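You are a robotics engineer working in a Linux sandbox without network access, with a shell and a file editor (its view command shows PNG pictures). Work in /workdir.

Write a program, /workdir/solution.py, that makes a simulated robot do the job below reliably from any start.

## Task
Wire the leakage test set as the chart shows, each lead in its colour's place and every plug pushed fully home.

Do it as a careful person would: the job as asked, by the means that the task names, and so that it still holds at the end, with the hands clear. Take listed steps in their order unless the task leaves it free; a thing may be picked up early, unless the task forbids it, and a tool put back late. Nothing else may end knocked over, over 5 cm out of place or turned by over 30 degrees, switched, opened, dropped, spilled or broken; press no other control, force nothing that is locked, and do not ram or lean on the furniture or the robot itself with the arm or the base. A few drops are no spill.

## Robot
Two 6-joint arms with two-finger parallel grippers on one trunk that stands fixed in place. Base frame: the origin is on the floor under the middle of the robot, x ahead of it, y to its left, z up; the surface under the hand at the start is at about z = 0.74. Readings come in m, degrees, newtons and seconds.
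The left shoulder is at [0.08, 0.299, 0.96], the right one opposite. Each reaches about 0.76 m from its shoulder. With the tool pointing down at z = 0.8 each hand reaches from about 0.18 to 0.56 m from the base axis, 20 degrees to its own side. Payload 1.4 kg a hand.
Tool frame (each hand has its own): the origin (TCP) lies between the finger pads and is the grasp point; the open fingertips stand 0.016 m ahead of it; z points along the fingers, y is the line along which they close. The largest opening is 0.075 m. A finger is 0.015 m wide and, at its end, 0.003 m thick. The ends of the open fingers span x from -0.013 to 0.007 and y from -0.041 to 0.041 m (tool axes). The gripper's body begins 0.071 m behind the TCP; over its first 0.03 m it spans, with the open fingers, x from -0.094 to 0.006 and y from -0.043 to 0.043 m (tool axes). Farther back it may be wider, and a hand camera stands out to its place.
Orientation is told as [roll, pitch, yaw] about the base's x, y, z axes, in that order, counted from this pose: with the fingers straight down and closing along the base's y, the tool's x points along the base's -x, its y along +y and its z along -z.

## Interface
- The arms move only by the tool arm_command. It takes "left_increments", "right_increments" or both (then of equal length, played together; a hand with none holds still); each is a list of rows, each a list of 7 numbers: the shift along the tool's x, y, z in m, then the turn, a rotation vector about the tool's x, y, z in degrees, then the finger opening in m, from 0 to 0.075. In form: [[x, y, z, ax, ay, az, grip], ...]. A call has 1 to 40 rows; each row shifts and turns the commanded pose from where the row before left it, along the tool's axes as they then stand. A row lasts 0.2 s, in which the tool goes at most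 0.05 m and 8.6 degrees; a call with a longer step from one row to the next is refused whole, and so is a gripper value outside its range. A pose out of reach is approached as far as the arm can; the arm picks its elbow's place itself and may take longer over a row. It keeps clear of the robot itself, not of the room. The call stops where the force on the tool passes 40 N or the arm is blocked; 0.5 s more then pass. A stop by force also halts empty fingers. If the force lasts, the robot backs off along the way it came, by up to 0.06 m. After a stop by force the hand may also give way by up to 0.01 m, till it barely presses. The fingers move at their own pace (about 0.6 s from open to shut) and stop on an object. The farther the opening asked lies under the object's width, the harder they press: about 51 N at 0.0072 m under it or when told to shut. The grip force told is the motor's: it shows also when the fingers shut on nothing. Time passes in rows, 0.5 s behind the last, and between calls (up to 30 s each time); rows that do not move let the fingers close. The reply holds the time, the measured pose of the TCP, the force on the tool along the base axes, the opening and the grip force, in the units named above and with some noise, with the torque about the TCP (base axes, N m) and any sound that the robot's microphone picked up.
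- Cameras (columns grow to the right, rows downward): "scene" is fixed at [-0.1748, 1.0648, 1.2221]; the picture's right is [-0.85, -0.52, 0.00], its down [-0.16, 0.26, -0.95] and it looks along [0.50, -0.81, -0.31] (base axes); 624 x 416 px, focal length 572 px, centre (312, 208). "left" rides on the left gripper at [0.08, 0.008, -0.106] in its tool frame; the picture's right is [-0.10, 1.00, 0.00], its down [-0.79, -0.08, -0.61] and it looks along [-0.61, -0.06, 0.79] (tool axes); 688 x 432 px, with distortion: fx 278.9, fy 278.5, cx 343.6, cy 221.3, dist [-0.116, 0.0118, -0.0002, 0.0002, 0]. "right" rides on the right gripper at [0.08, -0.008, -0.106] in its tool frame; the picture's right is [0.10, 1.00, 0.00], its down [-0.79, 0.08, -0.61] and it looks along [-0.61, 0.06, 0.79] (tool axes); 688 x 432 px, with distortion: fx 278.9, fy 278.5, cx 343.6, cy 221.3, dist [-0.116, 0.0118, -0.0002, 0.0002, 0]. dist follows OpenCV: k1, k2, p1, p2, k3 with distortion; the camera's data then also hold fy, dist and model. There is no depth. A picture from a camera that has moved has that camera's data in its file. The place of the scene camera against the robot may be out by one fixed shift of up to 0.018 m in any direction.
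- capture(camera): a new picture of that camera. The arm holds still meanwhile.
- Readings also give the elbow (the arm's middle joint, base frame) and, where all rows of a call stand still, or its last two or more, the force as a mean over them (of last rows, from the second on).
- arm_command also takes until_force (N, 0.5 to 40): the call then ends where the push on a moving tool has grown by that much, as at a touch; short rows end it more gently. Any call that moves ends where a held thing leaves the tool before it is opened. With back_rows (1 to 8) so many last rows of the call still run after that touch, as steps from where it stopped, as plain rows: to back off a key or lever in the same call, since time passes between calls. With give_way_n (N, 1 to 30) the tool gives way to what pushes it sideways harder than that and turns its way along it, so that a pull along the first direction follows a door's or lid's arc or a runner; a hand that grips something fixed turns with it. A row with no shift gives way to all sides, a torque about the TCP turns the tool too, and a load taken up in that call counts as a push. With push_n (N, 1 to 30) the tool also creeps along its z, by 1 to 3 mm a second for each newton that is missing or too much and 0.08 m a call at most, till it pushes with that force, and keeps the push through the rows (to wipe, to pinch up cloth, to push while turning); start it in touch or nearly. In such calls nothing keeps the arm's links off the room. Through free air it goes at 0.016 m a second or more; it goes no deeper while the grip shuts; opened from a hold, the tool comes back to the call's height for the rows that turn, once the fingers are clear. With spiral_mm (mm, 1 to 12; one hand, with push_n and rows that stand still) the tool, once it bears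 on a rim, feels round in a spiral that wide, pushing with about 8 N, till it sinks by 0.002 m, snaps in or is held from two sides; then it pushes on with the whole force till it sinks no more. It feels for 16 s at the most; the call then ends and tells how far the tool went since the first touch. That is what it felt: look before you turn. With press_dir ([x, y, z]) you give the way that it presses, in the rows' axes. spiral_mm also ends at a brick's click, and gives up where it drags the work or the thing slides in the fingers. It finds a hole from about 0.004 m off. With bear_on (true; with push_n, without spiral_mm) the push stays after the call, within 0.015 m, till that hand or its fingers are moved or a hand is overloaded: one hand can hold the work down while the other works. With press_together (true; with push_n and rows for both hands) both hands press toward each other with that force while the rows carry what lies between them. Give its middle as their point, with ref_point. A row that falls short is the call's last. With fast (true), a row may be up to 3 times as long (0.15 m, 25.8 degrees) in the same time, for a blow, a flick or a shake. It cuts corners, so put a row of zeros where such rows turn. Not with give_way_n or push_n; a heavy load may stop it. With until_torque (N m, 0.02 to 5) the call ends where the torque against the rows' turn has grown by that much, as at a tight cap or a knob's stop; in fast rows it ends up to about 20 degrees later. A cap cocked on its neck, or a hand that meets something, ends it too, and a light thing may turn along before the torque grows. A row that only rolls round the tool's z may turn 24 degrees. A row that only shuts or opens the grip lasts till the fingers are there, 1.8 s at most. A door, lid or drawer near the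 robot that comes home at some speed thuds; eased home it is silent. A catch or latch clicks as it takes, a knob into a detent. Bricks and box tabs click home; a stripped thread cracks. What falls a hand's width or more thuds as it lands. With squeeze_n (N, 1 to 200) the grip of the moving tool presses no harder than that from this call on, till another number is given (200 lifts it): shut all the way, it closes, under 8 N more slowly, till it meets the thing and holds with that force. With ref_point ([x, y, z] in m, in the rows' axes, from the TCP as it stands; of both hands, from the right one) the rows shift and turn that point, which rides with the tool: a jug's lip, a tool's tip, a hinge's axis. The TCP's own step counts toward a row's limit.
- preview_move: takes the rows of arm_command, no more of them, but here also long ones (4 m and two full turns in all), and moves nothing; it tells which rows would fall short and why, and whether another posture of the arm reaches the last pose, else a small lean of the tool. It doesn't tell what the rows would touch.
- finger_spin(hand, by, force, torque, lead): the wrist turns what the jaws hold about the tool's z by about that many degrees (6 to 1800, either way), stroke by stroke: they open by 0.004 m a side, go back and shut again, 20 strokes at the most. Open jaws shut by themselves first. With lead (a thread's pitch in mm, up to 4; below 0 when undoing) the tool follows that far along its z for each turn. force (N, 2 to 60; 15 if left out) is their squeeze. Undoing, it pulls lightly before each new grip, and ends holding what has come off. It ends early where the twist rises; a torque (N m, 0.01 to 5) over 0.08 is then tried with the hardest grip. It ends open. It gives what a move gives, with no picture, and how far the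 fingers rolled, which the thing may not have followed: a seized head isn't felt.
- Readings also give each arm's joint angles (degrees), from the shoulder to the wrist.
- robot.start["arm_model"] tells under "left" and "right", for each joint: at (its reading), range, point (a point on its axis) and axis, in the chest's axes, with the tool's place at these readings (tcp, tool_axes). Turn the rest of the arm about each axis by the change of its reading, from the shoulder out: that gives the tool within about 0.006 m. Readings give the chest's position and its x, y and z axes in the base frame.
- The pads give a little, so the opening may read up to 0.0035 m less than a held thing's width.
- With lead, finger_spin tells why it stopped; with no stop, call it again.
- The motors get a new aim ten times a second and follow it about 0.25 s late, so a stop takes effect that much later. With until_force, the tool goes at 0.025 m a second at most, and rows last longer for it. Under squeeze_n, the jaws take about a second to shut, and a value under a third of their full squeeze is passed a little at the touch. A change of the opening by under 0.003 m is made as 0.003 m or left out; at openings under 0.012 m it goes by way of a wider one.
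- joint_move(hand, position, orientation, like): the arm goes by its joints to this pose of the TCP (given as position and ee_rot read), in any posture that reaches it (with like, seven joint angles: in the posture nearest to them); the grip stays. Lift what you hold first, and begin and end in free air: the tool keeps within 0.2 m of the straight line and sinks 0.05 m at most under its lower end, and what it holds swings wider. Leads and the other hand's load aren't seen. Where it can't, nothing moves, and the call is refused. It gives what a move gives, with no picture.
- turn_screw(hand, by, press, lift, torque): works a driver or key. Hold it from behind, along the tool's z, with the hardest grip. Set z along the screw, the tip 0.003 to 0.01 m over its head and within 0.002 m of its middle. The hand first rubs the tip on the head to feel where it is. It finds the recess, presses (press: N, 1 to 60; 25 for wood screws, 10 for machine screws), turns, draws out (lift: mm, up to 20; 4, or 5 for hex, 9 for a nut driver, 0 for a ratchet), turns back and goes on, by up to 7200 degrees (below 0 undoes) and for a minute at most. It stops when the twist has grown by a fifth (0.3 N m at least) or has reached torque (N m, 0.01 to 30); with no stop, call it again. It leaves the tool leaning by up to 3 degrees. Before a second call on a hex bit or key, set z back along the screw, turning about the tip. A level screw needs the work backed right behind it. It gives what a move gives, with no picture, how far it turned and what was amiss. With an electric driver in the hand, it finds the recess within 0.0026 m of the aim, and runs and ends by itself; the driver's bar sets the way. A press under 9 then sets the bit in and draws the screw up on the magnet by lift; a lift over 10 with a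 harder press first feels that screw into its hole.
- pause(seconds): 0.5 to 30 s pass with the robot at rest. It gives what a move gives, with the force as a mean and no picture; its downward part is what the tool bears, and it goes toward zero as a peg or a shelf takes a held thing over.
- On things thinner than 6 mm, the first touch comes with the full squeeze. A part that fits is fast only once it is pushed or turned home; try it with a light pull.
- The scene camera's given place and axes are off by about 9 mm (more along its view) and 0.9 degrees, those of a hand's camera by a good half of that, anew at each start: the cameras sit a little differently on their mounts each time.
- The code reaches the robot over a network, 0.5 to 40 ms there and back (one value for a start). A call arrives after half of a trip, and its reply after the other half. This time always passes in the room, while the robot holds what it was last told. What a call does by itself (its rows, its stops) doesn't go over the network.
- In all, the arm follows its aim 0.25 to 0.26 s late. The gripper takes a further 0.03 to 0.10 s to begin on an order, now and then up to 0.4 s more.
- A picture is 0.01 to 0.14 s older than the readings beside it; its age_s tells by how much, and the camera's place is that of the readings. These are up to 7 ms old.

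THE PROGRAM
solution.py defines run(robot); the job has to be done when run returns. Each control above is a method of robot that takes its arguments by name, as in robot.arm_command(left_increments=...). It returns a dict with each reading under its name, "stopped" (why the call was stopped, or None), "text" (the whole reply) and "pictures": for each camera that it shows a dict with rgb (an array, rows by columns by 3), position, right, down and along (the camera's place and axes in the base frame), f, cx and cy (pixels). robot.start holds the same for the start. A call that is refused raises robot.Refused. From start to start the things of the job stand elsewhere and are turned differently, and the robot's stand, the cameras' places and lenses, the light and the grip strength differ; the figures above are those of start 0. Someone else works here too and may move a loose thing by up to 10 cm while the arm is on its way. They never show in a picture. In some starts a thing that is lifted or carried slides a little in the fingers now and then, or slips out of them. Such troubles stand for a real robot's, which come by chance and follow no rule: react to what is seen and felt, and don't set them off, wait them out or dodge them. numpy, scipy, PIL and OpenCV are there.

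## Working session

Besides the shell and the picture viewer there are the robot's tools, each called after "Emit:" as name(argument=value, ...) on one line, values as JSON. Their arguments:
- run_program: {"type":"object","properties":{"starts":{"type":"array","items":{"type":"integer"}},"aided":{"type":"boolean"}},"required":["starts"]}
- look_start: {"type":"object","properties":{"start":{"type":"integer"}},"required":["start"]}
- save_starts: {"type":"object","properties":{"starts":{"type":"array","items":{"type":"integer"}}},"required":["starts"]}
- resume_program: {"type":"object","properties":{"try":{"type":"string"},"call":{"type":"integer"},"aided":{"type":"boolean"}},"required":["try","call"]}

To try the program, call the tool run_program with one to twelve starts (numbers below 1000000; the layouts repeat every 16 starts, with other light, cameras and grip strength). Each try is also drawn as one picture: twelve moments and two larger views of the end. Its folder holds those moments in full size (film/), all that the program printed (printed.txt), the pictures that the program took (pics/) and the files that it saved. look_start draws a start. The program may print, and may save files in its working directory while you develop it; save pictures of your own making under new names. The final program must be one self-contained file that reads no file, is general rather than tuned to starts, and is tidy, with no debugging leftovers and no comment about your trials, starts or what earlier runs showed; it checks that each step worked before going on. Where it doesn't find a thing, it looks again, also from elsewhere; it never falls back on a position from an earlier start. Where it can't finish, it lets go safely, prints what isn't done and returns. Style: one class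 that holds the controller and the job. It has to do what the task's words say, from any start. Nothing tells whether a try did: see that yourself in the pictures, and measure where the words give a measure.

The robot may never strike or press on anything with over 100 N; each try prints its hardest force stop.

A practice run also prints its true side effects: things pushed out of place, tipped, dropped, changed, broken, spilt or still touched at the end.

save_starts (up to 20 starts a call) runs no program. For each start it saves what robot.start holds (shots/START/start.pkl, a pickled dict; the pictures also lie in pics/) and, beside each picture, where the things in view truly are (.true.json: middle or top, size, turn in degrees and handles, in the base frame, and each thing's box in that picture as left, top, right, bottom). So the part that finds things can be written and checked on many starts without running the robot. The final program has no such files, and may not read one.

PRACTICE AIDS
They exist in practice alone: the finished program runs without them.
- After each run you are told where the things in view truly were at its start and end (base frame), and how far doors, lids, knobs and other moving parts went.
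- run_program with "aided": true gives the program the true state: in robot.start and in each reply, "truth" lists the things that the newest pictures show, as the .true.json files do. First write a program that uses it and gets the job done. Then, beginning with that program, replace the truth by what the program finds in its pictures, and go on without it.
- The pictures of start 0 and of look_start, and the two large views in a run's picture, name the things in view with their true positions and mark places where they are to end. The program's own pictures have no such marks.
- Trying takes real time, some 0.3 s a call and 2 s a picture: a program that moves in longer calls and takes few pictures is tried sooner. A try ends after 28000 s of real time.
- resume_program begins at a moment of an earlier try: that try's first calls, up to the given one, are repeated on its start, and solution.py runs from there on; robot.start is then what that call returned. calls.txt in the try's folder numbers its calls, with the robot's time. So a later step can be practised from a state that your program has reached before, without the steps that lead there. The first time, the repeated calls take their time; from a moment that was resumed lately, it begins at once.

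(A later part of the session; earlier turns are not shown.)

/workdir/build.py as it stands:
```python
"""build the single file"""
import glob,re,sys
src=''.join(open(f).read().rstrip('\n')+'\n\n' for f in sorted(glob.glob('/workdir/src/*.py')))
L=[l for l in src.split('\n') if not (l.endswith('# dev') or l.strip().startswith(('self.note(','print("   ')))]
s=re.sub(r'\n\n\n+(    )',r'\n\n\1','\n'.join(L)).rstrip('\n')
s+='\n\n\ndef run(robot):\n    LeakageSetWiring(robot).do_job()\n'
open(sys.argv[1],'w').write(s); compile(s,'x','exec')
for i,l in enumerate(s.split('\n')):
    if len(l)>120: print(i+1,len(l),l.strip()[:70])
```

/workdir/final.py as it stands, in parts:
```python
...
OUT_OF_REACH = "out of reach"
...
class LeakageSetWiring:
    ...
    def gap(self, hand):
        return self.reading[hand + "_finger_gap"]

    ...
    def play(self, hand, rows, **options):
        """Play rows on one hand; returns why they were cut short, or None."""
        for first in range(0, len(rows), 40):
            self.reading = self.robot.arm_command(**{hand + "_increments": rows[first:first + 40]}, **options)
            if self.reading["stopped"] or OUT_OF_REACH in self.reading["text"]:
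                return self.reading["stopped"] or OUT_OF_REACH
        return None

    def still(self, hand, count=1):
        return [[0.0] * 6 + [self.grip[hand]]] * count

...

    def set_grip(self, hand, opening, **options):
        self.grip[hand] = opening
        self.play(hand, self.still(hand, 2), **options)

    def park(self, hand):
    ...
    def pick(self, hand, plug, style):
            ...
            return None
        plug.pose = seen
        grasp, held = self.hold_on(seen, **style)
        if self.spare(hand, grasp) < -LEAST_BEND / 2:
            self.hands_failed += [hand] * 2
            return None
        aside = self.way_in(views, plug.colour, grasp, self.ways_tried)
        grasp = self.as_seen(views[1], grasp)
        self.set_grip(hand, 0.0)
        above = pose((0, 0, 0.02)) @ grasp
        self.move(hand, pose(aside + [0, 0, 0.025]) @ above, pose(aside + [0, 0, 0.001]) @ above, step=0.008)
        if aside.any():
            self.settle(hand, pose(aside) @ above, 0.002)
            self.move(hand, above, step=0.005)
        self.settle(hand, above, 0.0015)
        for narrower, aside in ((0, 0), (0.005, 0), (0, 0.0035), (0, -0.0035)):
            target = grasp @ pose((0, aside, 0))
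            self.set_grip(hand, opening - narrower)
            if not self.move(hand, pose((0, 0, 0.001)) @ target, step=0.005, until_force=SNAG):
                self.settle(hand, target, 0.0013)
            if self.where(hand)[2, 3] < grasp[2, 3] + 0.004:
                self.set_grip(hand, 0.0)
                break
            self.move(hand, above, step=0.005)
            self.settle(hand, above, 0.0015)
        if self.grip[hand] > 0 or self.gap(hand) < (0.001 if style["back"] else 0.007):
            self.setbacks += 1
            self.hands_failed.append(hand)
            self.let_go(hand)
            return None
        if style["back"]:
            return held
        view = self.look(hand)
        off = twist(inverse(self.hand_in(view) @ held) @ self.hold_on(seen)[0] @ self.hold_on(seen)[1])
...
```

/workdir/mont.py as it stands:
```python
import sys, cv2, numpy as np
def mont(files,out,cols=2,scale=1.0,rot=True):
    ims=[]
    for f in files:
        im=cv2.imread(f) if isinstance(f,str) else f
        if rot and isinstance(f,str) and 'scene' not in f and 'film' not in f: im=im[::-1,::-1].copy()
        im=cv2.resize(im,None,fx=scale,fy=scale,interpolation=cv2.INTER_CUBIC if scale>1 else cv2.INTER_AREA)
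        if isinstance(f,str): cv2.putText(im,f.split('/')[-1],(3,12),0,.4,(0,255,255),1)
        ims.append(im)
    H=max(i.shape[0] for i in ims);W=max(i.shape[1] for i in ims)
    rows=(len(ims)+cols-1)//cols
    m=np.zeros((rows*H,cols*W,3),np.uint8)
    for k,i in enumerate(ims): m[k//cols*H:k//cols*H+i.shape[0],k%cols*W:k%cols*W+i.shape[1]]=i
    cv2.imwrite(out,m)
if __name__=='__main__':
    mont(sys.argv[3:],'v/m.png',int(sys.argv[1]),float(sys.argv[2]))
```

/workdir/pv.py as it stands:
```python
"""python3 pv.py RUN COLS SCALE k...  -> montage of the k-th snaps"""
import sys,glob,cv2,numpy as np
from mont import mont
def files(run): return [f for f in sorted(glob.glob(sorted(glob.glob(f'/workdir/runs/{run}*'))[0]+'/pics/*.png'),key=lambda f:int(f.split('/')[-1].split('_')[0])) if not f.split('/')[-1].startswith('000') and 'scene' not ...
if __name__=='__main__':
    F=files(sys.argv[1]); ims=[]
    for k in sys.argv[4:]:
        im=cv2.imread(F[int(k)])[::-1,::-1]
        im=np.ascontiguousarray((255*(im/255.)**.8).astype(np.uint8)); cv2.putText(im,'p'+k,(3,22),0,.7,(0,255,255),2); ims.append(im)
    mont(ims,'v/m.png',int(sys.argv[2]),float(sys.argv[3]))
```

View /workdir/v/m.png

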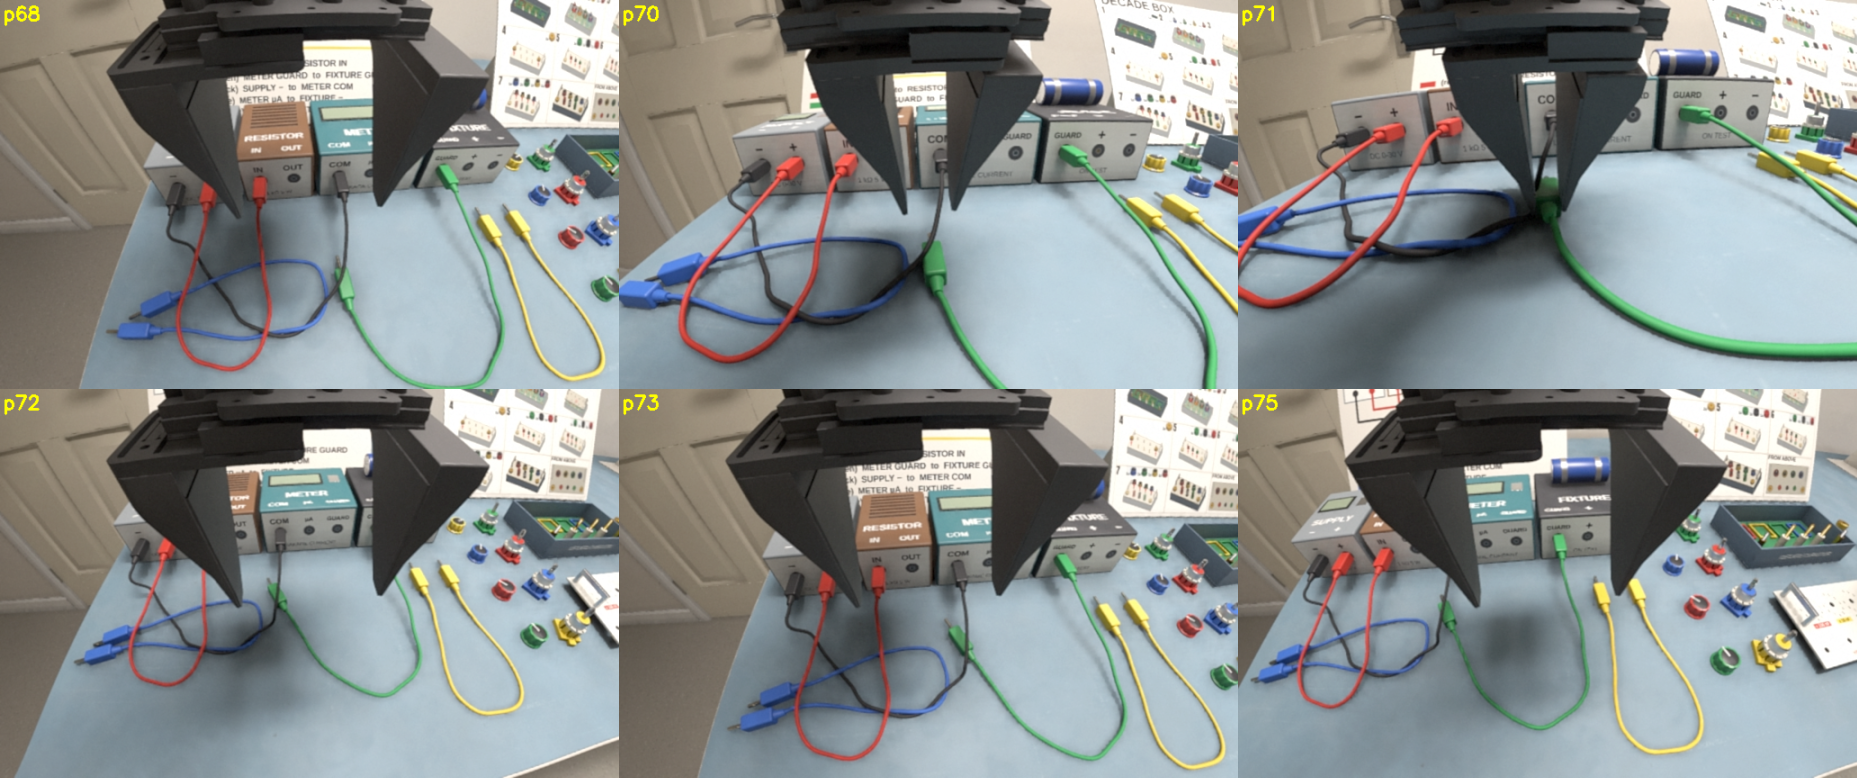

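```bash
cd /workdir && export OMP_NUM_THREADS=1 && grep -n "set_grip(" src/*.py && python3 - <<'E'
import glob
def sub(old,new):
    n=0
    for p in glob.glob('src/*.py'):
        s=open(p).read()
        if old in s: n+=s.count(old); open(p,'w').write(s.replace(old,new))
    print(n,old[:50])
sub('''    def set_grip(self, hand, opening, **options):
        self.grip[hand] = opening
        self.play(hand, self.still(hand, 2), **options)
''','''    def set_grip(self, hand, opening):
        """Open or shut the fingers; returns why that was stopped, or None."""
        self.grip[hand] = opening
        return self.play(hand, self.still(hand, 2))
''')
sub('''        for narrower, aside in ((0, 0), (0.005, 0), (0, 0.0035), (0, -0.0035)):
''','''        shut = False
        for narrower, aside in ((0, 0), (0.005, 0), (0, 0.0035), (0, -0.0035)):
''')
sub('''                self.set_grip(hand, 0.0)
                break
''','''                shut = self.set_grip(hand, 0.0) in (None, OUT_OF_REACH)
                break
''')
sub('if self.grip[hand] > 0 or self.gap(hand) < (0.001','if not shut or self.gap(hand) < (0.001')
E
python3 build.py final.py && python3 chk.py final.py && diff final_040.py final.py; cp final.py solution.py; echo; grep -h "set_grip" runs/0{27,28,40}_*/trace.txt | grep -c .; grep -h "set_grip" runs/0{27,28,40}_*/trace.txt | grep -v "[0-9] $" | head
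```

```text
src/4_move.py:47:    def set_grip(self, hand, opening, **options):
src/4_move.py:65:        self.set_grip(hand, OPEN)
src/5_job.py:182:        self.set_grip(hand, 0.0)
src/5_job.py:191:            self.set_grip(hand, opening - narrower)
src/5_job.py:195:                self.set_grip(hand, 0.0)
src/5_job.py:249:        self.set_grip(hand, 0.024)
src/5_job.py:440:        self.set_grip(hand, 0.0)
1     def set_grip(self, hand, opening, **options):

1         for narrower, aside in ((0, 0), (0.005, 0)
1                 self.set_grip(hand, 0.0)
         
1 if self.grip[hand] > 0 or self.gap(hand) < (0.001
missing attrs [] unused methods ['do_job']
unused globals ['run']
long lines 0 total 1592
824c824,825
<     def set_grip(self, hand, opening, **options):
---
>     def set_grip(self, hand, opening):
>         """Open or shut the fingers; returns why that was stopped, or None."""
826c827
<         self.play(hand, self.still(hand, 2), **options)
---
>         return self.play(hand, self.still(hand, 2))
1051a1053
>         shut = False
1058c1060
<                 self.set_grip(hand, 0.0)
---
>                 shut = self.set_grip(hand, 0.0) in (None, OUT_OF_REACH)
1062c1064
<         if self.grip[hand] > 0 or self.gap(hand) < (0.001 if style["back"] else 0.007):
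---
>         if not shut or self.gap(hand) < (0.001 if style["back"] else 0.007):
1354c1356
<         places = []
---
>         places, edge = [], self.on_bench(pose(TRUNK))[0, 3] + 0.05
1364c1366
<                 plug.score *= 0.5 if abs(plug.pose[1, 3]) > 0.275 else 1
---
>                 plug.score *= 0.5 if abs(plug.pose[1, 3]) > 0.275 or plug.pose[0, 3] < edge else 1
1515c1517
<         x, y = spot[0, 3], np.clip(spot[1, 3], -0.18, 0.21)
---
>         x, y = spot[0, 3], np.clip(spot[1, 3], -0.14, 0.14)

1925
385 602.0 r set_grip<pick<advance<plug_in 2 [-122.9   13.3   11.2] [-3 -2  3] g12.8 stopped in r
```

```bash
cd /workdir; cmp final.py solution.py && echo same; wc -l solution.py; python3 chk.py solution.py; ls runs | tail -5
```

```text
same
1592 solution.py
missing attrs [] unused methods ['do_job']
unused globals ['run']
long lines 0 total 1592
040_start406
040_start407
040_start444
040_start456
041_start359
```

Emit:
run_program(starts=[500,501,502,503,504,505,506,507,508,509,510,511], aided=false)

```text
start 500: the program ran to its end; ended at 994 s after 634 calls; force stops 0; side effects: none; picture: runs/042_start500/film.png
truly, at the start (base frame, m): blue test lead middle [0.33, 0.189, 0.743]; blue banana plug middle [0.418, 0.27, 0.747], turned -58.0 degrees; blue banana plug middle [0.442, 0.23, 0.747], turned -58.0 degrees; black test lead middle [0.285, 0.097, 0.744]; black banana plug middle [0.391, 0.147, 0.747], turned -71.0 degrees; black banana plug middle [0.406, 0.106, 0.747], turned -84.0 degrees; green test lead middle [0.297, 0.074, 0.744]; green banana plug middle [0.42, 0.049, 0.747], turned -112.0 degrees; green banana plug middle [0.39, 0.009, 0.747], turned -108.0 degrees; red test lead middle [0.327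, -0.027, 0.743]; red banana plug middle [0.445, -0.043, 0.747], turned -109.0 degrees; red banana plug middle [0.431, -0.087, 0.747], turned -109.0 degrees; yellow test lead middle [0.307, -0.122, 0.743]; yellow banana plug middle [0.421, -0.16, 0.747], turned -119.0 degrees; yellow banana plug middle [0.399, -0.2, 0.747], turned -119.0 degrees; dial panel middle [0.33, -0.488, 0.768], turned -90.0 degrees
truly, at the end (base frame, m): blue test lead middle [0.392, -0.092, 0.768]; blue banana plug middle [0.482, -0.178, 0.78], turned -90.0 degrees; blue banana plug middle [0.482, -0.002, 0.78], turned -90.0 degrees; black test lead middle [0.385, 0.109, 0.761]; black banana plug middle [0.482, 0.233, 0.78], turned -90.0 degrees; black banana plug middle [0.482, 0.038, 0.78], turned -90.0 degrees; green test lead middle [0.388, -0.078, 0.76]; green banana plug middle [0.482, -0.042, 0.78], turned 90.0 degrees; green banana plug middle [0.482, -0.098, 0.78], turned -90.0 degrees; red test lead middle [0.367, 0.155, 0.759]; red banana plug middle [0.482, 0.193, 0.78], turned -90.0 degrees; red banana plug middle [0.482, 0.133, 0.78], turned -90.0 degrees; yellow test lead middle [0.38, -0.02, 0.761]; yellow banana plug middle [0.482, 0.093, 0.78], turned -90.0 degrees; yellow banana plug middle [0.482, -0.138, 0.78], turned -90.0 degrees; dial panel middle [0.33, -0.488, 0.768], turned -90.0 degrees

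start 501: the program ran to its end; ended at 947 s after 593 calls; force stops 0; side effects: none; picture: runs/042_start501/film.png
truly, at the start (base frame, m): blue test lead middle [0.271, 0.394, 0.742]; blue banana plug middle [0.388, 0.364, 0.747], turned -115.0 degrees; blue banana plug middle [0.368, 0.323, 0.747], turned -115.0 degrees; black test lead middle [0.33, 0.315, 0.748]; black banana plug middle [0.437, 0.265, 0.747], turned -123.0 degrees; black banana plug middle [0.412, 0.227, 0.747], turned -123.0 degrees; green test lead middle [0.262, 0.169, 0.743]; green banana plug middle [0.382, 0.156, 0.747], turned -107.0 degrees; green banana plug middle [0.368, 0.112, 0.747], turned -107.0 degrees; red test lead middle [0.308, 0.063, 0.743]; red banana plug middle [0.426, 0.041, 0.747], turned -111.0 degrees; red banana plug middle [0.409, -0.002, 0.747], turned -111.0 degrees; yellow test lead middle [0.291, -0.095, 0.743]; yellow banana plug middle [0.408, -0.07, 0.747], turned -89.0 degrees; yellow banana plug middle [0.409, -0.116, 0.747], turned -89.0 degrees; dial panel middle [0.33, -0.388, 0.768], turned -90.0 degrees
truly, at the end (base frame, m): blue test lead middle [0.392, 0.012, 0.77]; blue banana plug middle [0.482, -0.078, 0.78], turned -90.0 degrees; blue banana plug middle [0.482, 0.098, 0.78], turned -90.0 degrees; black test lead middle [0.374, 0.239, 0.761]; black banana plug middle [0.482, 0.333, 0.78], turned -90.0 degrees; black banana plug middle [0.482, 0.138, 0.78], turned -90.0 degrees; green test lead middle [0.367, 0.024, 0.758]; green banana plug middle [0.482, 0.058, 0.78], turned -90.0 degrees; green banana plug middle [0.482, 0.002, 0.78], turned -90.0 degrees; red test lead middle [0.366, 0.255, 0.76];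 red banana plug middle [0.482, 0.293, 0.78], turned -90.0 degrees; red banana plug middle [0.482, 0.233, 0.78], turned -90.0 degrees; yellow test lead middle [0.379, 0.078, 0.764]; yellow banana plug middle [0.482, 0.193, 0.78], turned -90.0 degrees; yellow banana plug middle [0.482, -0.038, 0.78], turned -91.0 degrees; dial panel middle [0.33, -0.388, 0.768], turned -90.0 degrees

start 502: the program ran to its end; ended at 1067 s after 668 calls; force stops 0; side effects: none; picture: runs/042_start502/film.png
truly, at the start (base frame, m): blue test lead middle [0.349, 0.206, 0.744]; blue banana plug middle [0.45, 0.27, 0.747], turned -66.0 degrees; blue banana plug middle [0.468, 0.227, 0.747], turned -71.0 degrees; black test lead middle [0.374, 0.146, 0.743]; black banana plug middle [0.491, 0.178, 0.747], turned -83.0 degrees; black banana plug middle [0.493, 0.133, 0.747], turned -86.0 degrees; green test lead middle [0.313, 0.013, 0.743]; green banana plug middle [0.417, 0.072, 0.747], turned -72.0 degrees; green banana plug middle [0.432, 0.028, 0.747], turned -72.0 degrees; red test lead middle [0.307, -0.102, 0.743]; red banana plug middle [0.417, -0.054, 0.747], turned -77.0 degrees; red banana plug middle [0.427, -0.098, 0.747], turned -77.0 degrees; yellow test lead middle [0.369, -0.202, 0.743]; yellow banana plug middle [0.481, -0.157, 0.747], turned -78.0 degrees; yellow banana plug middle [0.49, -0.203, 0.747], turned -79.0 degrees; green pointer knob middle [0.361, -0.262, 0.749], turned -79.0 degrees
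truly, at the end (base frame, m): blue test lead middle [0.442, -0.089, 0.77]; blue banana plug middle [0.532, -0.178, 0.78], turned -90.0 degrees; blue banana plug middle [0.532, -0.002, 0.78], turned -90.0 degrees; black test lead middle [0.424, 0.132, 0.758]; black banana plug middle [0.532, 0.233, 0.78], turned -90.0 degrees; black banana plug middle [0.532, 0.038, 0.78], turned -90.0 degrees; green test lead middle [0.417, -0.075, 0.757]; green banana plug middle [0.532, -0.042, 0.78], turned -90.0 degrees; green banana plug middle [0.532, -0.098, 0.78], turned -90.0 degrees; red test lead middle [0.416, 0.16, 0.76]; red banana plug middle [0.532, 0.193, 0.78], turned -90.0 degrees; red banana plug middle [0.532, 0.133, 0.78], turned -90.0 degrees; yellow test lead middle [0.429, -0.022, 0.763]; yellow banana plug middle [0.532, 0.093, 0.78], turned -90.0 degrees; yellow banana plug middle [0.532, -0.138, 0.78], turned -90.0 degrees; dial panel middle [0.38, -0.488, 0.768], turned -90.0 degrees

start 503: the program ran to its end; ended at 848 s after 543 calls; force stops 0; side effects: none; picture: runs/042_start503/film.png
truly, at the start (base frame, m): blue test lead middle [0.238, 0.28, 0.744]; blue banana plug middle [0.339, 0.351, 0.747], turned -68.0 degrees; blue banana plug middle [0.35, 0.308, 0.747], turned -62.0 degrees; black test lead middle [0.242, 0.255, 0.746]; black banana plug middle [0.364, 0.254, 0.747], turned -101.0 degrees; black banana plug middle [0.352, 0.21, 0.747], turned -101.0 degrees; green test lead middle [0.26, 0.119, 0.744]; green banana plug middle [0.376, 0.151, 0.747], turned -86.0 degrees; green banana plug middle [0.379, 0.105, 0.747], turned -86.0 degrees; red test lead middle [0.267, 0.06, 0.743]; red banana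 plug middle [0.387, 0.063, 0.747], turned -100.0 degrees; red banana plug middle [0.379, 0.017, 0.747], turned -100.0 degrees; yellow test lead middle [0.305, -0.07, 0.743]; yellow banana plug middle [0.422, -0.043, 0.747], turned -88.0 degrees; yellow banana plug middle [0.423, -0.089, 0.747], turned -88.0 degrees; dial panel middle [0.33, -0.388, 0.768], turned -90.0 degrees
truly, at the end (base frame, m): blue test lead middle [0.423, 0.062, 0.785]; blue banana plug middle [0.482, 0.098, 0.78], turned -89.0 degrees; blue banana plug middle [0.482, -0.078, 0.78], turned 94.0 degrees; black test lead middle [0.423, 0.192, 0.782]; black banana plug middle [0.482, 0.332, 0.78], turned -88.0 degrees; black banana plug middle [0.482, 0.138, 0.78], turned -90.0 degrees; green test lead middle [0.367, 0.025, 0.759]; green banana plug middle [0.482, 0.058, 0.78], turned -90.0 degrees; green banana plug middle [0.482, 0.002, 0.78], turned -90.0 degrees; red test lead middle [0.367, 0.251, 0.763]; red banana plug middle [0.482, 0.293, 0.78], turned -90.0 degrees; red banana plug middle [0.482, 0.233, 0.78], turned -90.0 degrees; yellow test lead middle [0.381, 0.068, 0.765]; yellow banana plug middle [0.482, 0.193, 0.78], turned -90.0 degrees; yellow banana plug middle [0.482, -0.038, 0.78], turned -90.0 degrees; dial panel middle [0.33, -0.388, 0.768], turned -90.0 degrees

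start 504: the program ran to its end; ended at 1065 s after 661 calls; force stops 0; side effects: none; picture: runs/042_start504/film.png
truly, at the start (base frame, m): blue test lead middle [0.313, 0.184, 0.743]; blue banana plug middle [0.406, 0.26, 0.747], turned -62.0 degrees; blue banana plug middle [0.427, 0.219, 0.747], turned -62.0 degrees; black test lead middle [0.287, 0.108, 0.744]; black banana plug middle [0.395, 0.155, 0.747], turned -79.0 degrees; black banana plug middle [0.409, 0.109, 0.747], turned -80.0 degrees; green test lead middle [0.379, 0.052, 0.743]; green banana plug middle [0.496, 0.081, 0.747], turned -87.0 degrees; green banana plug middle [0.498, 0.035, 0.747], turned -87.0 degrees; red test lead middle [0.362, -0.078, 0.743]; red banana plug middle [0.469, -0.024, 0.747], turned -74.0 degrees; red banana plug middle [0.482, -0.068, 0.747], turned -74.0 degrees; yellow test lead middle [0.376, -0.171, 0.743]; yellow banana plug middle [0.482, -0.116, 0.747], turned -74.0 degrees; yellow banana plug middle [0.495, -0.16, 0.747], turned -74.0 degrees; green pointer knob middle [0.36, -0.26, 0.749], turned -75.0 degrees
truly, at the end (base frame, m): blue test lead middle [0.442, -0.09, 0.768]; blue banana plug middle [0.532, -0.178, 0.78], turned -90.0 degrees; blue banana plug middle [0.532, -0.002, 0.78], turned -90.0 degrees; black test lead middle [0.424, 0.136, 0.758]; black banana plug middle [0.532, 0.233, 0.78], turned -90.0 degrees; black banana plug middle [0.532, 0.038, 0.78], turned -90.0 degrees; green test lead middle [0.423, -0.068, 0.761]; green banana plug middle [0.532, -0.042, 0.78], turned -152.0 degrees; green banana plug middle [0.532, -0.098, 0.78], turned -90.0 degrees; red test lead middle [0.417, 0.165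, 0.76]; red banana plug middle [0.532, 0.193, 0.78], turned -90.0 degrees; red banana plug middle [0.532, 0.133, 0.78], turned -90.0 degrees; yellow test lead middle [0.431, -0.019, 0.758]; yellow banana plug middle [0.532, 0.093, 0.78], turned -90.0 degrees; yellow banana plug middle [0.532, -0.138, 0.78], turned -90.0 degrees; dial panel middle [0.38, -0.488, 0.768], turned -90.0 degrees

start 505: the program ran to its end; ended at 938 s after 582 calls; force stops 0; side effects: none; picture: runs/042_start505/film.png
truly, at the start (base frame, m): blue test lead middle [0.373, 0.258, 0.743]; blue banana plug middle [0.493, 0.275, 0.747], turned -93.0 degrees; blue banana plug middle [0.49, 0.229, 0.747], turned -93.0 degrees; black test lead middle [0.293, 0.173, 0.743]; black banana plug middle [0.411, 0.155, 0.747], turned -110.0 degrees; black banana plug middle [0.396, 0.111, 0.747], turned -110.0 degrees; green test lead middle [0.358, -0.032, 0.743]; green banana plug middle [0.456, 0.038, 0.747], turned -66.0 degrees; green banana plug middle [0.475, -0.005, 0.747], turned -69.0 degrees; red test lead middle [0.367, -0.086, 0.745]; red banana plug middle [0.483, -0.061, 0.747], turned -87.0 degrees; red banana plug middle [0.485, -0.107, 0.747], turned -89.0 degrees; yellow test lead middle [0.307, -0.181, 0.743]; yellow banana plug middle [0.425, -0.158, 0.747], turned -90.0 degrees; yellow banana plug middle [0.424, -0.204, 0.747], turned -90.0 degrees; green pointer knob middle [0.36, -0.26, 0.749], turned -75.0 degrees
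truly, at the end (base frame, m): blue test lead middle [0.442, -0.09, 0.77]; blue banana plug middle [0.532, -0.178, 0.78], turned -90.0 degrees; blue banana plug middle [0.532, -0.002, 0.78], turned -90.0 degrees; black test lead middle [0.425, 0.134, 0.756]; black banana plug middle [0.532, 0.233, 0.78], turned -90.0 degrees; black banana plug middle [0.532, 0.038, 0.78], turned -90.0 degrees; green test lead middle [0.417, -0.075, 0.758]; green banana plug middle [0.532, -0.042, 0.78], turned -90.0 degrees; green banana plug middle [0.532, -0.098, 0.78], turned -90.0 degrees; red test lead middle [0.417, 0.163, 0.759]; red banana plug middle [0.532, 0.193, 0.78], turned -90.0 degrees; red banana plug middle [0.532, 0.133, 0.78], turned -90.0 degrees; yellow test lead middle [0.429, -0.021, 0.763]; yellow banana plug middle [0.532, 0.093, 0.78], turned -90.0 degrees; yellow banana plug middle [0.532, -0.138, 0.78], turned -90.0 degrees; dial panel middle [0.38, -0.488, 0.768], turned -90.0 degrees

start 506: the program ran to its end; ended at 998 s after 659 calls; force stops 0; side effects: none; picture: runs/042_start506/film.png
truly, at the start (base frame, m): blue test lead middle [0.315, 0.192, 0.743]; blue banana plug middle [0.435, 0.195, 0.747], turned -100.0 degrees; blue banana plug middle [0.428, 0.149, 0.747], turned -100.0 degrees; black test lead middle [0.315, 0.089, 0.743]; black banana plug middle [0.433, 0.114, 0.747], turned -89.0 degrees; black banana plug middle [0.433, 0.068, 0.747], turned -89.0 degrees; green test lead middle [0.287, -0.025, 0.743]; green banana plug middle [0.407, -0.016, 0.747], turned -97.0 degrees; green banana plug middle [0.401, -0.062, 0.747], turned -97.0 degrees; red test lead middle [0.315, -0.15, 0.743];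 red banana plug middle [0.425, -0.103, 0.747], turned -78.0 degrees; red banana plug middle [0.435, -0.148, 0.747], turned -78.0 degrees; yellow test lead middle [0.259, -0.186, 0.744]; yellow banana plug middle [0.379, -0.19, 0.747], turned -103.0 degrees; yellow banana plug middle [0.368, -0.235, 0.747], turned -104.0 degrees; green pointer knob middle [0.31, -0.31, 0.749], turned -75.0 degrees
truly, at the end (base frame, m): blue test lead middle [0.393, -0.138, 0.77]; blue banana plug middle [0.482, -0.228, 0.78], turned -90.0 degrees; blue banana plug middle [0.482, -0.052, 0.78], turned -90.0 degrees; black test lead middle [0.374, 0.084, 0.758]; black banana plug middle [0.482, 0.183, 0.78], turned -90.0 degrees; black banana plug middle [0.482, -0.012, 0.78], turned -90.0 degrees; green test lead middle [0.367, -0.125, 0.758]; green banana plug middle [0.482, -0.092, 0.78], turned -90.0 degrees; green banana plug middle [0.482, -0.148, 0.78], turned -90.0 degrees; red test lead middle [0.366, 0.114, 0.759]; red banana plug middle [0.482, 0.143, 0.78], turned -90.0 degrees; red banana plug middle [0.482, 0.083, 0.78], turned -90.0 degrees; yellow test lead middle [0.379, -0.071, 0.763]; yellow banana plug middle [0.482, 0.043, 0.78], turned -90.0 degrees; yellow banana plug middle [0.482, -0.188, 0.78], turned -90.0 degrees; yellow switch deck middle [0.307, -0.369, 0.767], turned -110.0 degrees

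start 507: the program ran to its end; ended at 1031 s after 666 calls; force stops 0; side effects: none; picture: runs/042_start507/film.png
truly, at the start (base frame, m): blue test lead middle [0.318, 0.224, 0.743]; blue banana plug middle [0.437, 0.21, 0.747], turned -108.0 degrees; blue banana plug middle [0.423, 0.166, 0.747], turned -108.0 degrees; black test lead middle [0.299, 0.048, 0.743]; black banana plug middle [0.408, 0.099, 0.747], turned -76.0 degrees; black banana plug middle [0.419, 0.054, 0.747], turned -76.0 degrees; green test lead middle [0.312, -0.053, 0.743]; green banana plug middle [0.418, 0.005, 0.747], turned -72.0 degrees; green banana plug middle [0.432, -0.039, 0.747], turned -72.0 degrees; red test lead middle [0.314, -0.163, 0.743]; red banana plug middle [0.427, -0.114, 0.747], turned -78.0 degrees; red banana plug middle [0.429, -0.161, 0.747], turned -74.0 degrees; yellow test lead middle [0.28, -0.237, 0.744]; yellow banana plug middle [0.398, -0.222, 0.747], turned -90.0 degrees; yellow banana plug middle [0.398, -0.266, 0.747], turned -95.0 degrees; green pointer knob middle [0.31, -0.31, 0.749], turned -75.0 degrees
truly, at the end (base frame, m): blue test lead middle [0.395, -0.147, 0.77]; blue banana plug middle [0.482, -0.228, 0.78], turned -90.0 degrees; blue banana plug middle [0.482, -0.052, 0.78], turned -90.0 degrees; black test lead middle [0.375, 0.081, 0.757]; black banana plug middle [0.482, 0.183, 0.78], turned -89.0 degrees; black banana plug middle [0.482, -0.012, 0.78], turned -90.0 degrees; green test lead middle [0.368, -0.125, 0.758]; green banana plug middle [0.482, -0.092, 0.78], turned -90.0 degrees; green banana plug middle [0.482, -0.148, 0.78], turned -90.0 degrees; red test lead middle [0.366, 0.113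, 0.759]; red banana plug middle [0.482, 0.143, 0.78], turned -90.0 degrees; red banana plug middle [0.482, 0.083, 0.78], turned -90.0 degrees; yellow test lead middle [0.379, -0.071, 0.764]; yellow banana plug middle [0.482, 0.043, 0.78], turned -90.0 degrees; yellow banana plug middle [0.482, -0.188, 0.78], turned -90.0 degrees; yellow switch deck middle [0.307, -0.369, 0.767], turned -110.0 degrees

start 508: the program ran to its end; ended at 877 s after 544 calls; force stops 0; side effects: none; picture: runs/042_start508/film.png
truly, at the start (base frame, m): blue test lead middle [0.258, 0.302, 0.743]; blue banana plug middle [0.376, 0.328, 0.747], turned -89.0 degrees; blue banana plug middle [0.377, 0.282, 0.747], turned -89.0 degrees; black test lead middle [0.302, 0.186, 0.743]; black banana plug middle [0.422, 0.193, 0.747], turned -98.0 degrees; black banana plug middle [0.415, 0.147, 0.747], turned -98.0 degrees; green test lead middle [0.32, 0.026, 0.743]; green banana plug middle [0.414, 0.1, 0.747], turned -63.0 degrees; green banana plug middle [0.435, 0.059, 0.747], turned -63.0 degrees; red test lead middle [0.265, -0.03, 0.744]; red banana plug middle [0.382, -0.003, 0.747], turned -88.0 degrees; red banana plug middle [0.383, -0.049, 0.747], turned -89.0 degrees; yellow test lead middle [0.29, -0.121, 0.743]; yellow banana plug middle [0.409, -0.111, 0.747], turned -96.0 degrees; yellow banana plug middle [0.404, -0.157, 0.747], turned -96.0 degrees; dial panel middle [0.33, -0.438, 0.768], turned -90.0 degrees
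truly, at the end (base frame, m): blue test lead middle [0.392, -0.042, 0.77]; blue banana plug middle [0.482, -0.128, 0.78], turned -90.0 degrees; blue banana plug middle [0.482, 0.048, 0.78], turned -90.0 degrees; black test lead middle [0.374, 0.185, 0.76]; black banana plug middle [0.482, 0.283, 0.78], turned -90.0 degrees; black banana plug middle [0.482, 0.088, 0.78], turned -90.0 degrees; green test lead middle [0.367, -0.024, 0.758]; green banana plug middle [0.482, 0.008, 0.78], turned -90.0 degrees; green banana plug middle [0.482, -0.048, 0.78], turned -90.0 degrees; red test lead middle [0.367, 0.216, 0.76]; red banana plug middle [0.482, 0.243, 0.78], turned -90.0 degrees; red banana plug middle [0.482, 0.183, 0.78], turned -90.0 degrees; yellow test lead middle [0.379, 0.03, 0.765]; yellow banana plug middle [0.482, 0.143, 0.78], turned -90.0 degrees; yellow banana plug middle [0.482, -0.088, 0.78], turned -90.0 degrees; dial panel middle [0.33, -0.438, 0.768], turned -90.0 degrees

start 509: the program ran to its end; ended at 970 s after 602 calls; force stops 0; side effects: none; picture: runs/042_start509/film.png
truly, at the start (base frame, m): blue test lead middle [0.241, 0.244, 0.743]; blue banana plug middle [0.36, 0.264, 0.747], turned -92.0 degrees; blue banana plug middle [0.358, 0.218, 0.747], turned -92.0 degrees; black test lead middle [0.289, 0.085, 0.743]; black banana plug middle [0.382, 0.16, 0.747], turned -63.0 degrees; black banana plug middle [0.404, 0.12, 0.747], turned -62.0 degrees; green test lead middle [0.245, 0.053, 0.744]; green banana plug middle [0.365, 0.061, 0.747], turned -90.0 degrees; green banana plug middle [0.36, 0.016, 0.747], turned -99.0 degrees; red test lead middle [0.299, -0.129, 0.748]; red banana plug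 middle [0.394, -0.055, 0.747], turned -62.0 degrees; red banana plug middle [0.415, -0.096, 0.747], turned -62.0 degrees; yellow test lead middle [0.239, -0.138, 0.743]; yellow banana plug middle [0.359, -0.144, 0.747], turned -104.0 degrees; yellow banana plug middle [0.348, -0.189, 0.747], turned -104.0 degrees; green pointer knob middle [0.31, -0.26, 0.749], turned -75.0 degrees
truly, at the end (base frame, m): blue test lead middle [0.392, -0.091, 0.77]; blue banana plug middle [0.482, -0.178, 0.78], turned -90.0 degrees; blue banana plug middle [0.482, -0.002, 0.78], turned -90.0 degrees; black test lead middle [0.374, 0.136, 0.759]; black banana plug middle [0.482, 0.233, 0.78], turned -90.0 degrees; black banana plug middle [0.482, 0.038, 0.78], turned -90.0 degrees; green test lead middle [0.368, -0.075, 0.757]; green banana plug middle [0.482, -0.042, 0.78], turned -90.0 degrees; green banana plug middle [0.482, -0.098, 0.78], turned -90.0 degrees; red test lead middle [0.366, 0.164, 0.763]; red banana plug middle [0.482, 0.193, 0.78], turned -90.0 degrees; red banana plug middle [0.482, 0.133, 0.78], turned -90.0 degrees; yellow test lead middle [0.379, -0.021, 0.763]; yellow banana plug middle [0.482, 0.093, 0.78], turned -90.0 degrees; yellow banana plug middle [0.482, -0.138, 0.78], turned -90.0 degrees; dial panel middle [0.33, -0.488, 0.768], turned -90.0 degrees

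start 510: the program ran to its end; ended at 1191 s after 726 calls; force stops 0; side effects: none; picture: runs/042_start510/film.png
truly, at the start (base frame, m): blue test lead middle [0.367, 0.197, 0.743]; blue banana plug middle [0.484, 0.222, 0.747], turned -89.0 degrees; blue banana plug middle [0.485, 0.176, 0.747], turned -89.0 degrees; black test lead middle [0.281, 0.073, 0.743]; black banana plug middle [0.399, 0.095, 0.747], turned -91.0 degrees; black banana plug middle [0.398, 0.049, 0.747], turned -91.0 degrees; green test lead middle [0.357, -0.043, 0.743]; green banana plug middle [0.47, -0.003, 0.747], turned -82.0 degrees; green banana plug middle [0.477, -0.049, 0.747], turned -82.0 degrees; red test lead middle [0.286, -0.131, 0.743]; red banana plug middle [0.397, -0.081, 0.747], turned -76.0 degrees; red banana plug middle [0.403, -0.126, 0.747], turned -78.0 degrees; yellow test lead middle [0.319, -0.2, 0.744]; yellow banana plug middle [0.439, -0.2, 0.747], turned -101.0 degrees; yellow banana plug middle [0.43, -0.245, 0.747], turned -102.0 degrees; green pointer knob middle [0.36, -0.31, 0.749], turned -75.0 degrees
truly, at the end (base frame, m): blue test lead middle [0.441, -0.139, 0.767]; blue banana plug middle [0.532, -0.228, 0.78], turned -90.0 degrees; blue banana plug middle [0.532, -0.052, 0.78], turned -90.0 degrees; black test lead middle [0.426, 0.082, 0.755]; black banana plug middle [0.532, 0.183, 0.78], turned -90.0 degrees; black banana plug middle [0.532, -0.012, 0.78], turned -90.0 degrees; green test lead middle [0.415, -0.114, 0.763]; green banana plug middle [0.532, -0.092, 0.78], turned -90.0 degrees; green banana plug middle [0.532, -0.148, 0.78], turned -90.0 degrees; red test lead middle [0.436, 0.064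, 0.769]; red banana plug middle [0.532, 0.143, 0.78], turned -90.0 degrees; red banana plug middle [0.532, 0.083, 0.78], turned -90.0 degrees; yellow test lead middle [0.453, -0.064, 0.766]; yellow banana plug middle [0.533, -0.188, 0.78], turned -90.0 degrees; yellow banana plug middle [0.532, 0.043, 0.78], turned -90.0 degrees; yellow switch deck middle [0.357, -0.369, 0.767], turned -110.0 degrees

start 511: the program ran to its end; ended at 1132 s after 759 calls; force stops 0; side effects: none; picture: runs/042_start511/film.png
truly, at the start (base frame, m): blue test lead middle [0.287, 0.076, 0.743]; blue banana plug middle [0.391, 0.136, 0.747], turned -71.0 degrees; blue banana plug middle [0.406, 0.092, 0.747], turned -71.0 degrees; black test lead middle [0.376, 0.112, 0.744]; black banana plug middle [0.496, 0.129, 0.747], turned -96.0 degrees; black banana plug middle [0.491, 0.083, 0.747], turned -96.0 degrees; green test lead middle [0.354, 0.003, 0.743]; green banana plug middle [0.471, 0.032, 0.747], turned -87.0 degrees; green banana plug middle [0.473, -0.014, 0.747], turned -87.0 degrees; red test lead middle [0.357, -0.092, 0.743]; red banana plug middle [0.475, -0.114, 0.747], turned -112.0 degrees; red banana plug middle [0.458, -0.156, 0.747], turned -112.0 degrees; yellow test lead middle [0.338, -0.267, 0.743]; yellow banana plug middle [0.458, -0.264, 0.747], turned -100.0 degrees; yellow banana plug middle [0.451, -0.31, 0.747], turned -100.0 degrees; green pointer knob middle [0.36, -0.36, 0.749], turned -75.0 degrees
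truly, at the end (base frame, m): blue test lead middle [0.443, -0.188, 0.771]; blue banana plug middle [0.532, -0.278, 0.78], turned -130.0 degrees; blue banana plug middle [0.532, -0.102, 0.78], turned -90.0 degrees; black test lead middle [0.424, 0.035, 0.758]; black banana plug middle [0.532, 0.133, 0.78], turned -90.0 degrees; black banana plug middle [0.532, -0.062, 0.78], turned -90.0 degrees; green test lead middle [0.422, -0.187, 0.759]; green banana plug middle [0.532, -0.142, 0.78], turned -120.0 degrees; green banana plug middle [0.532, -0.198, 0.78], turned -90.0 degrees; red test lead middle [0.417, 0.067, 0.76]; red banana plug middle [0.532, 0.093, 0.78], turned -90.0 degrees; red banana plug middle [0.532, 0.033, 0.78], turned -90.0 degrees; yellow test lead middle [0.43, -0.124, 0.759]; yellow banana plug middle [0.532, -0.007, 0.78], turned -90.0 degrees; yellow banana plug middle [0.532, -0.238, 0.78], turned -90.0 degrees; yellow switch deck middle [0.357, -0.419, 0.767], turned -110.0 degrees
```

```bash
cd /workdir; for d in runs/042_*; do echo "$d: $(cat $d/printed.txt | wc -c) $(cat $d/printed.txt)"; done; cat last.py; export OMP_NUM_THREADS=1; python3 last.py 042 2
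```

```text
runs/042_start500: 0 
runs/042_start501: 0 
runs/042_start502: 0 
runs/042_start503: 0 
runs/042_start504: 0 
runs/042_start505: 0 
runs/042_start506: 0 
runs/042_start507: 0 
runs/042_start508: 0 
runs/042_start509: 0 
runs/042_start510: 0 
runs/042_start511: 0 
"""python3 last.py PREFIX -> the last-but-one snap of each run"""
import sys,glob,cv2,numpy as np
from mont import mont
from pv import files
ims=[]
for d in sorted(glob.glob('/workdir/runs/'+sys.argv[1]+'*')):
    n=d.split('/')[-1]; F=[f for f in sorted(glob.glob(d+'/pics/*.png'),key=lambda f:int(f.split('/')[-1].split('_')[0])) if 'scene' not in f]
    im=cv2.imread(F[-int(sys.argv[2]) if len(sys.argv)>2 else -2])[::-1,::-1]
    im=np.ascontiguousarray((255*(im/255.)**.8).astype(np.uint8)); cv2.putText(im,n,(3,22),0,.7,(0,255,255),2); ims.append(im)
mont(ims,'v/m.png',3,.9)
```

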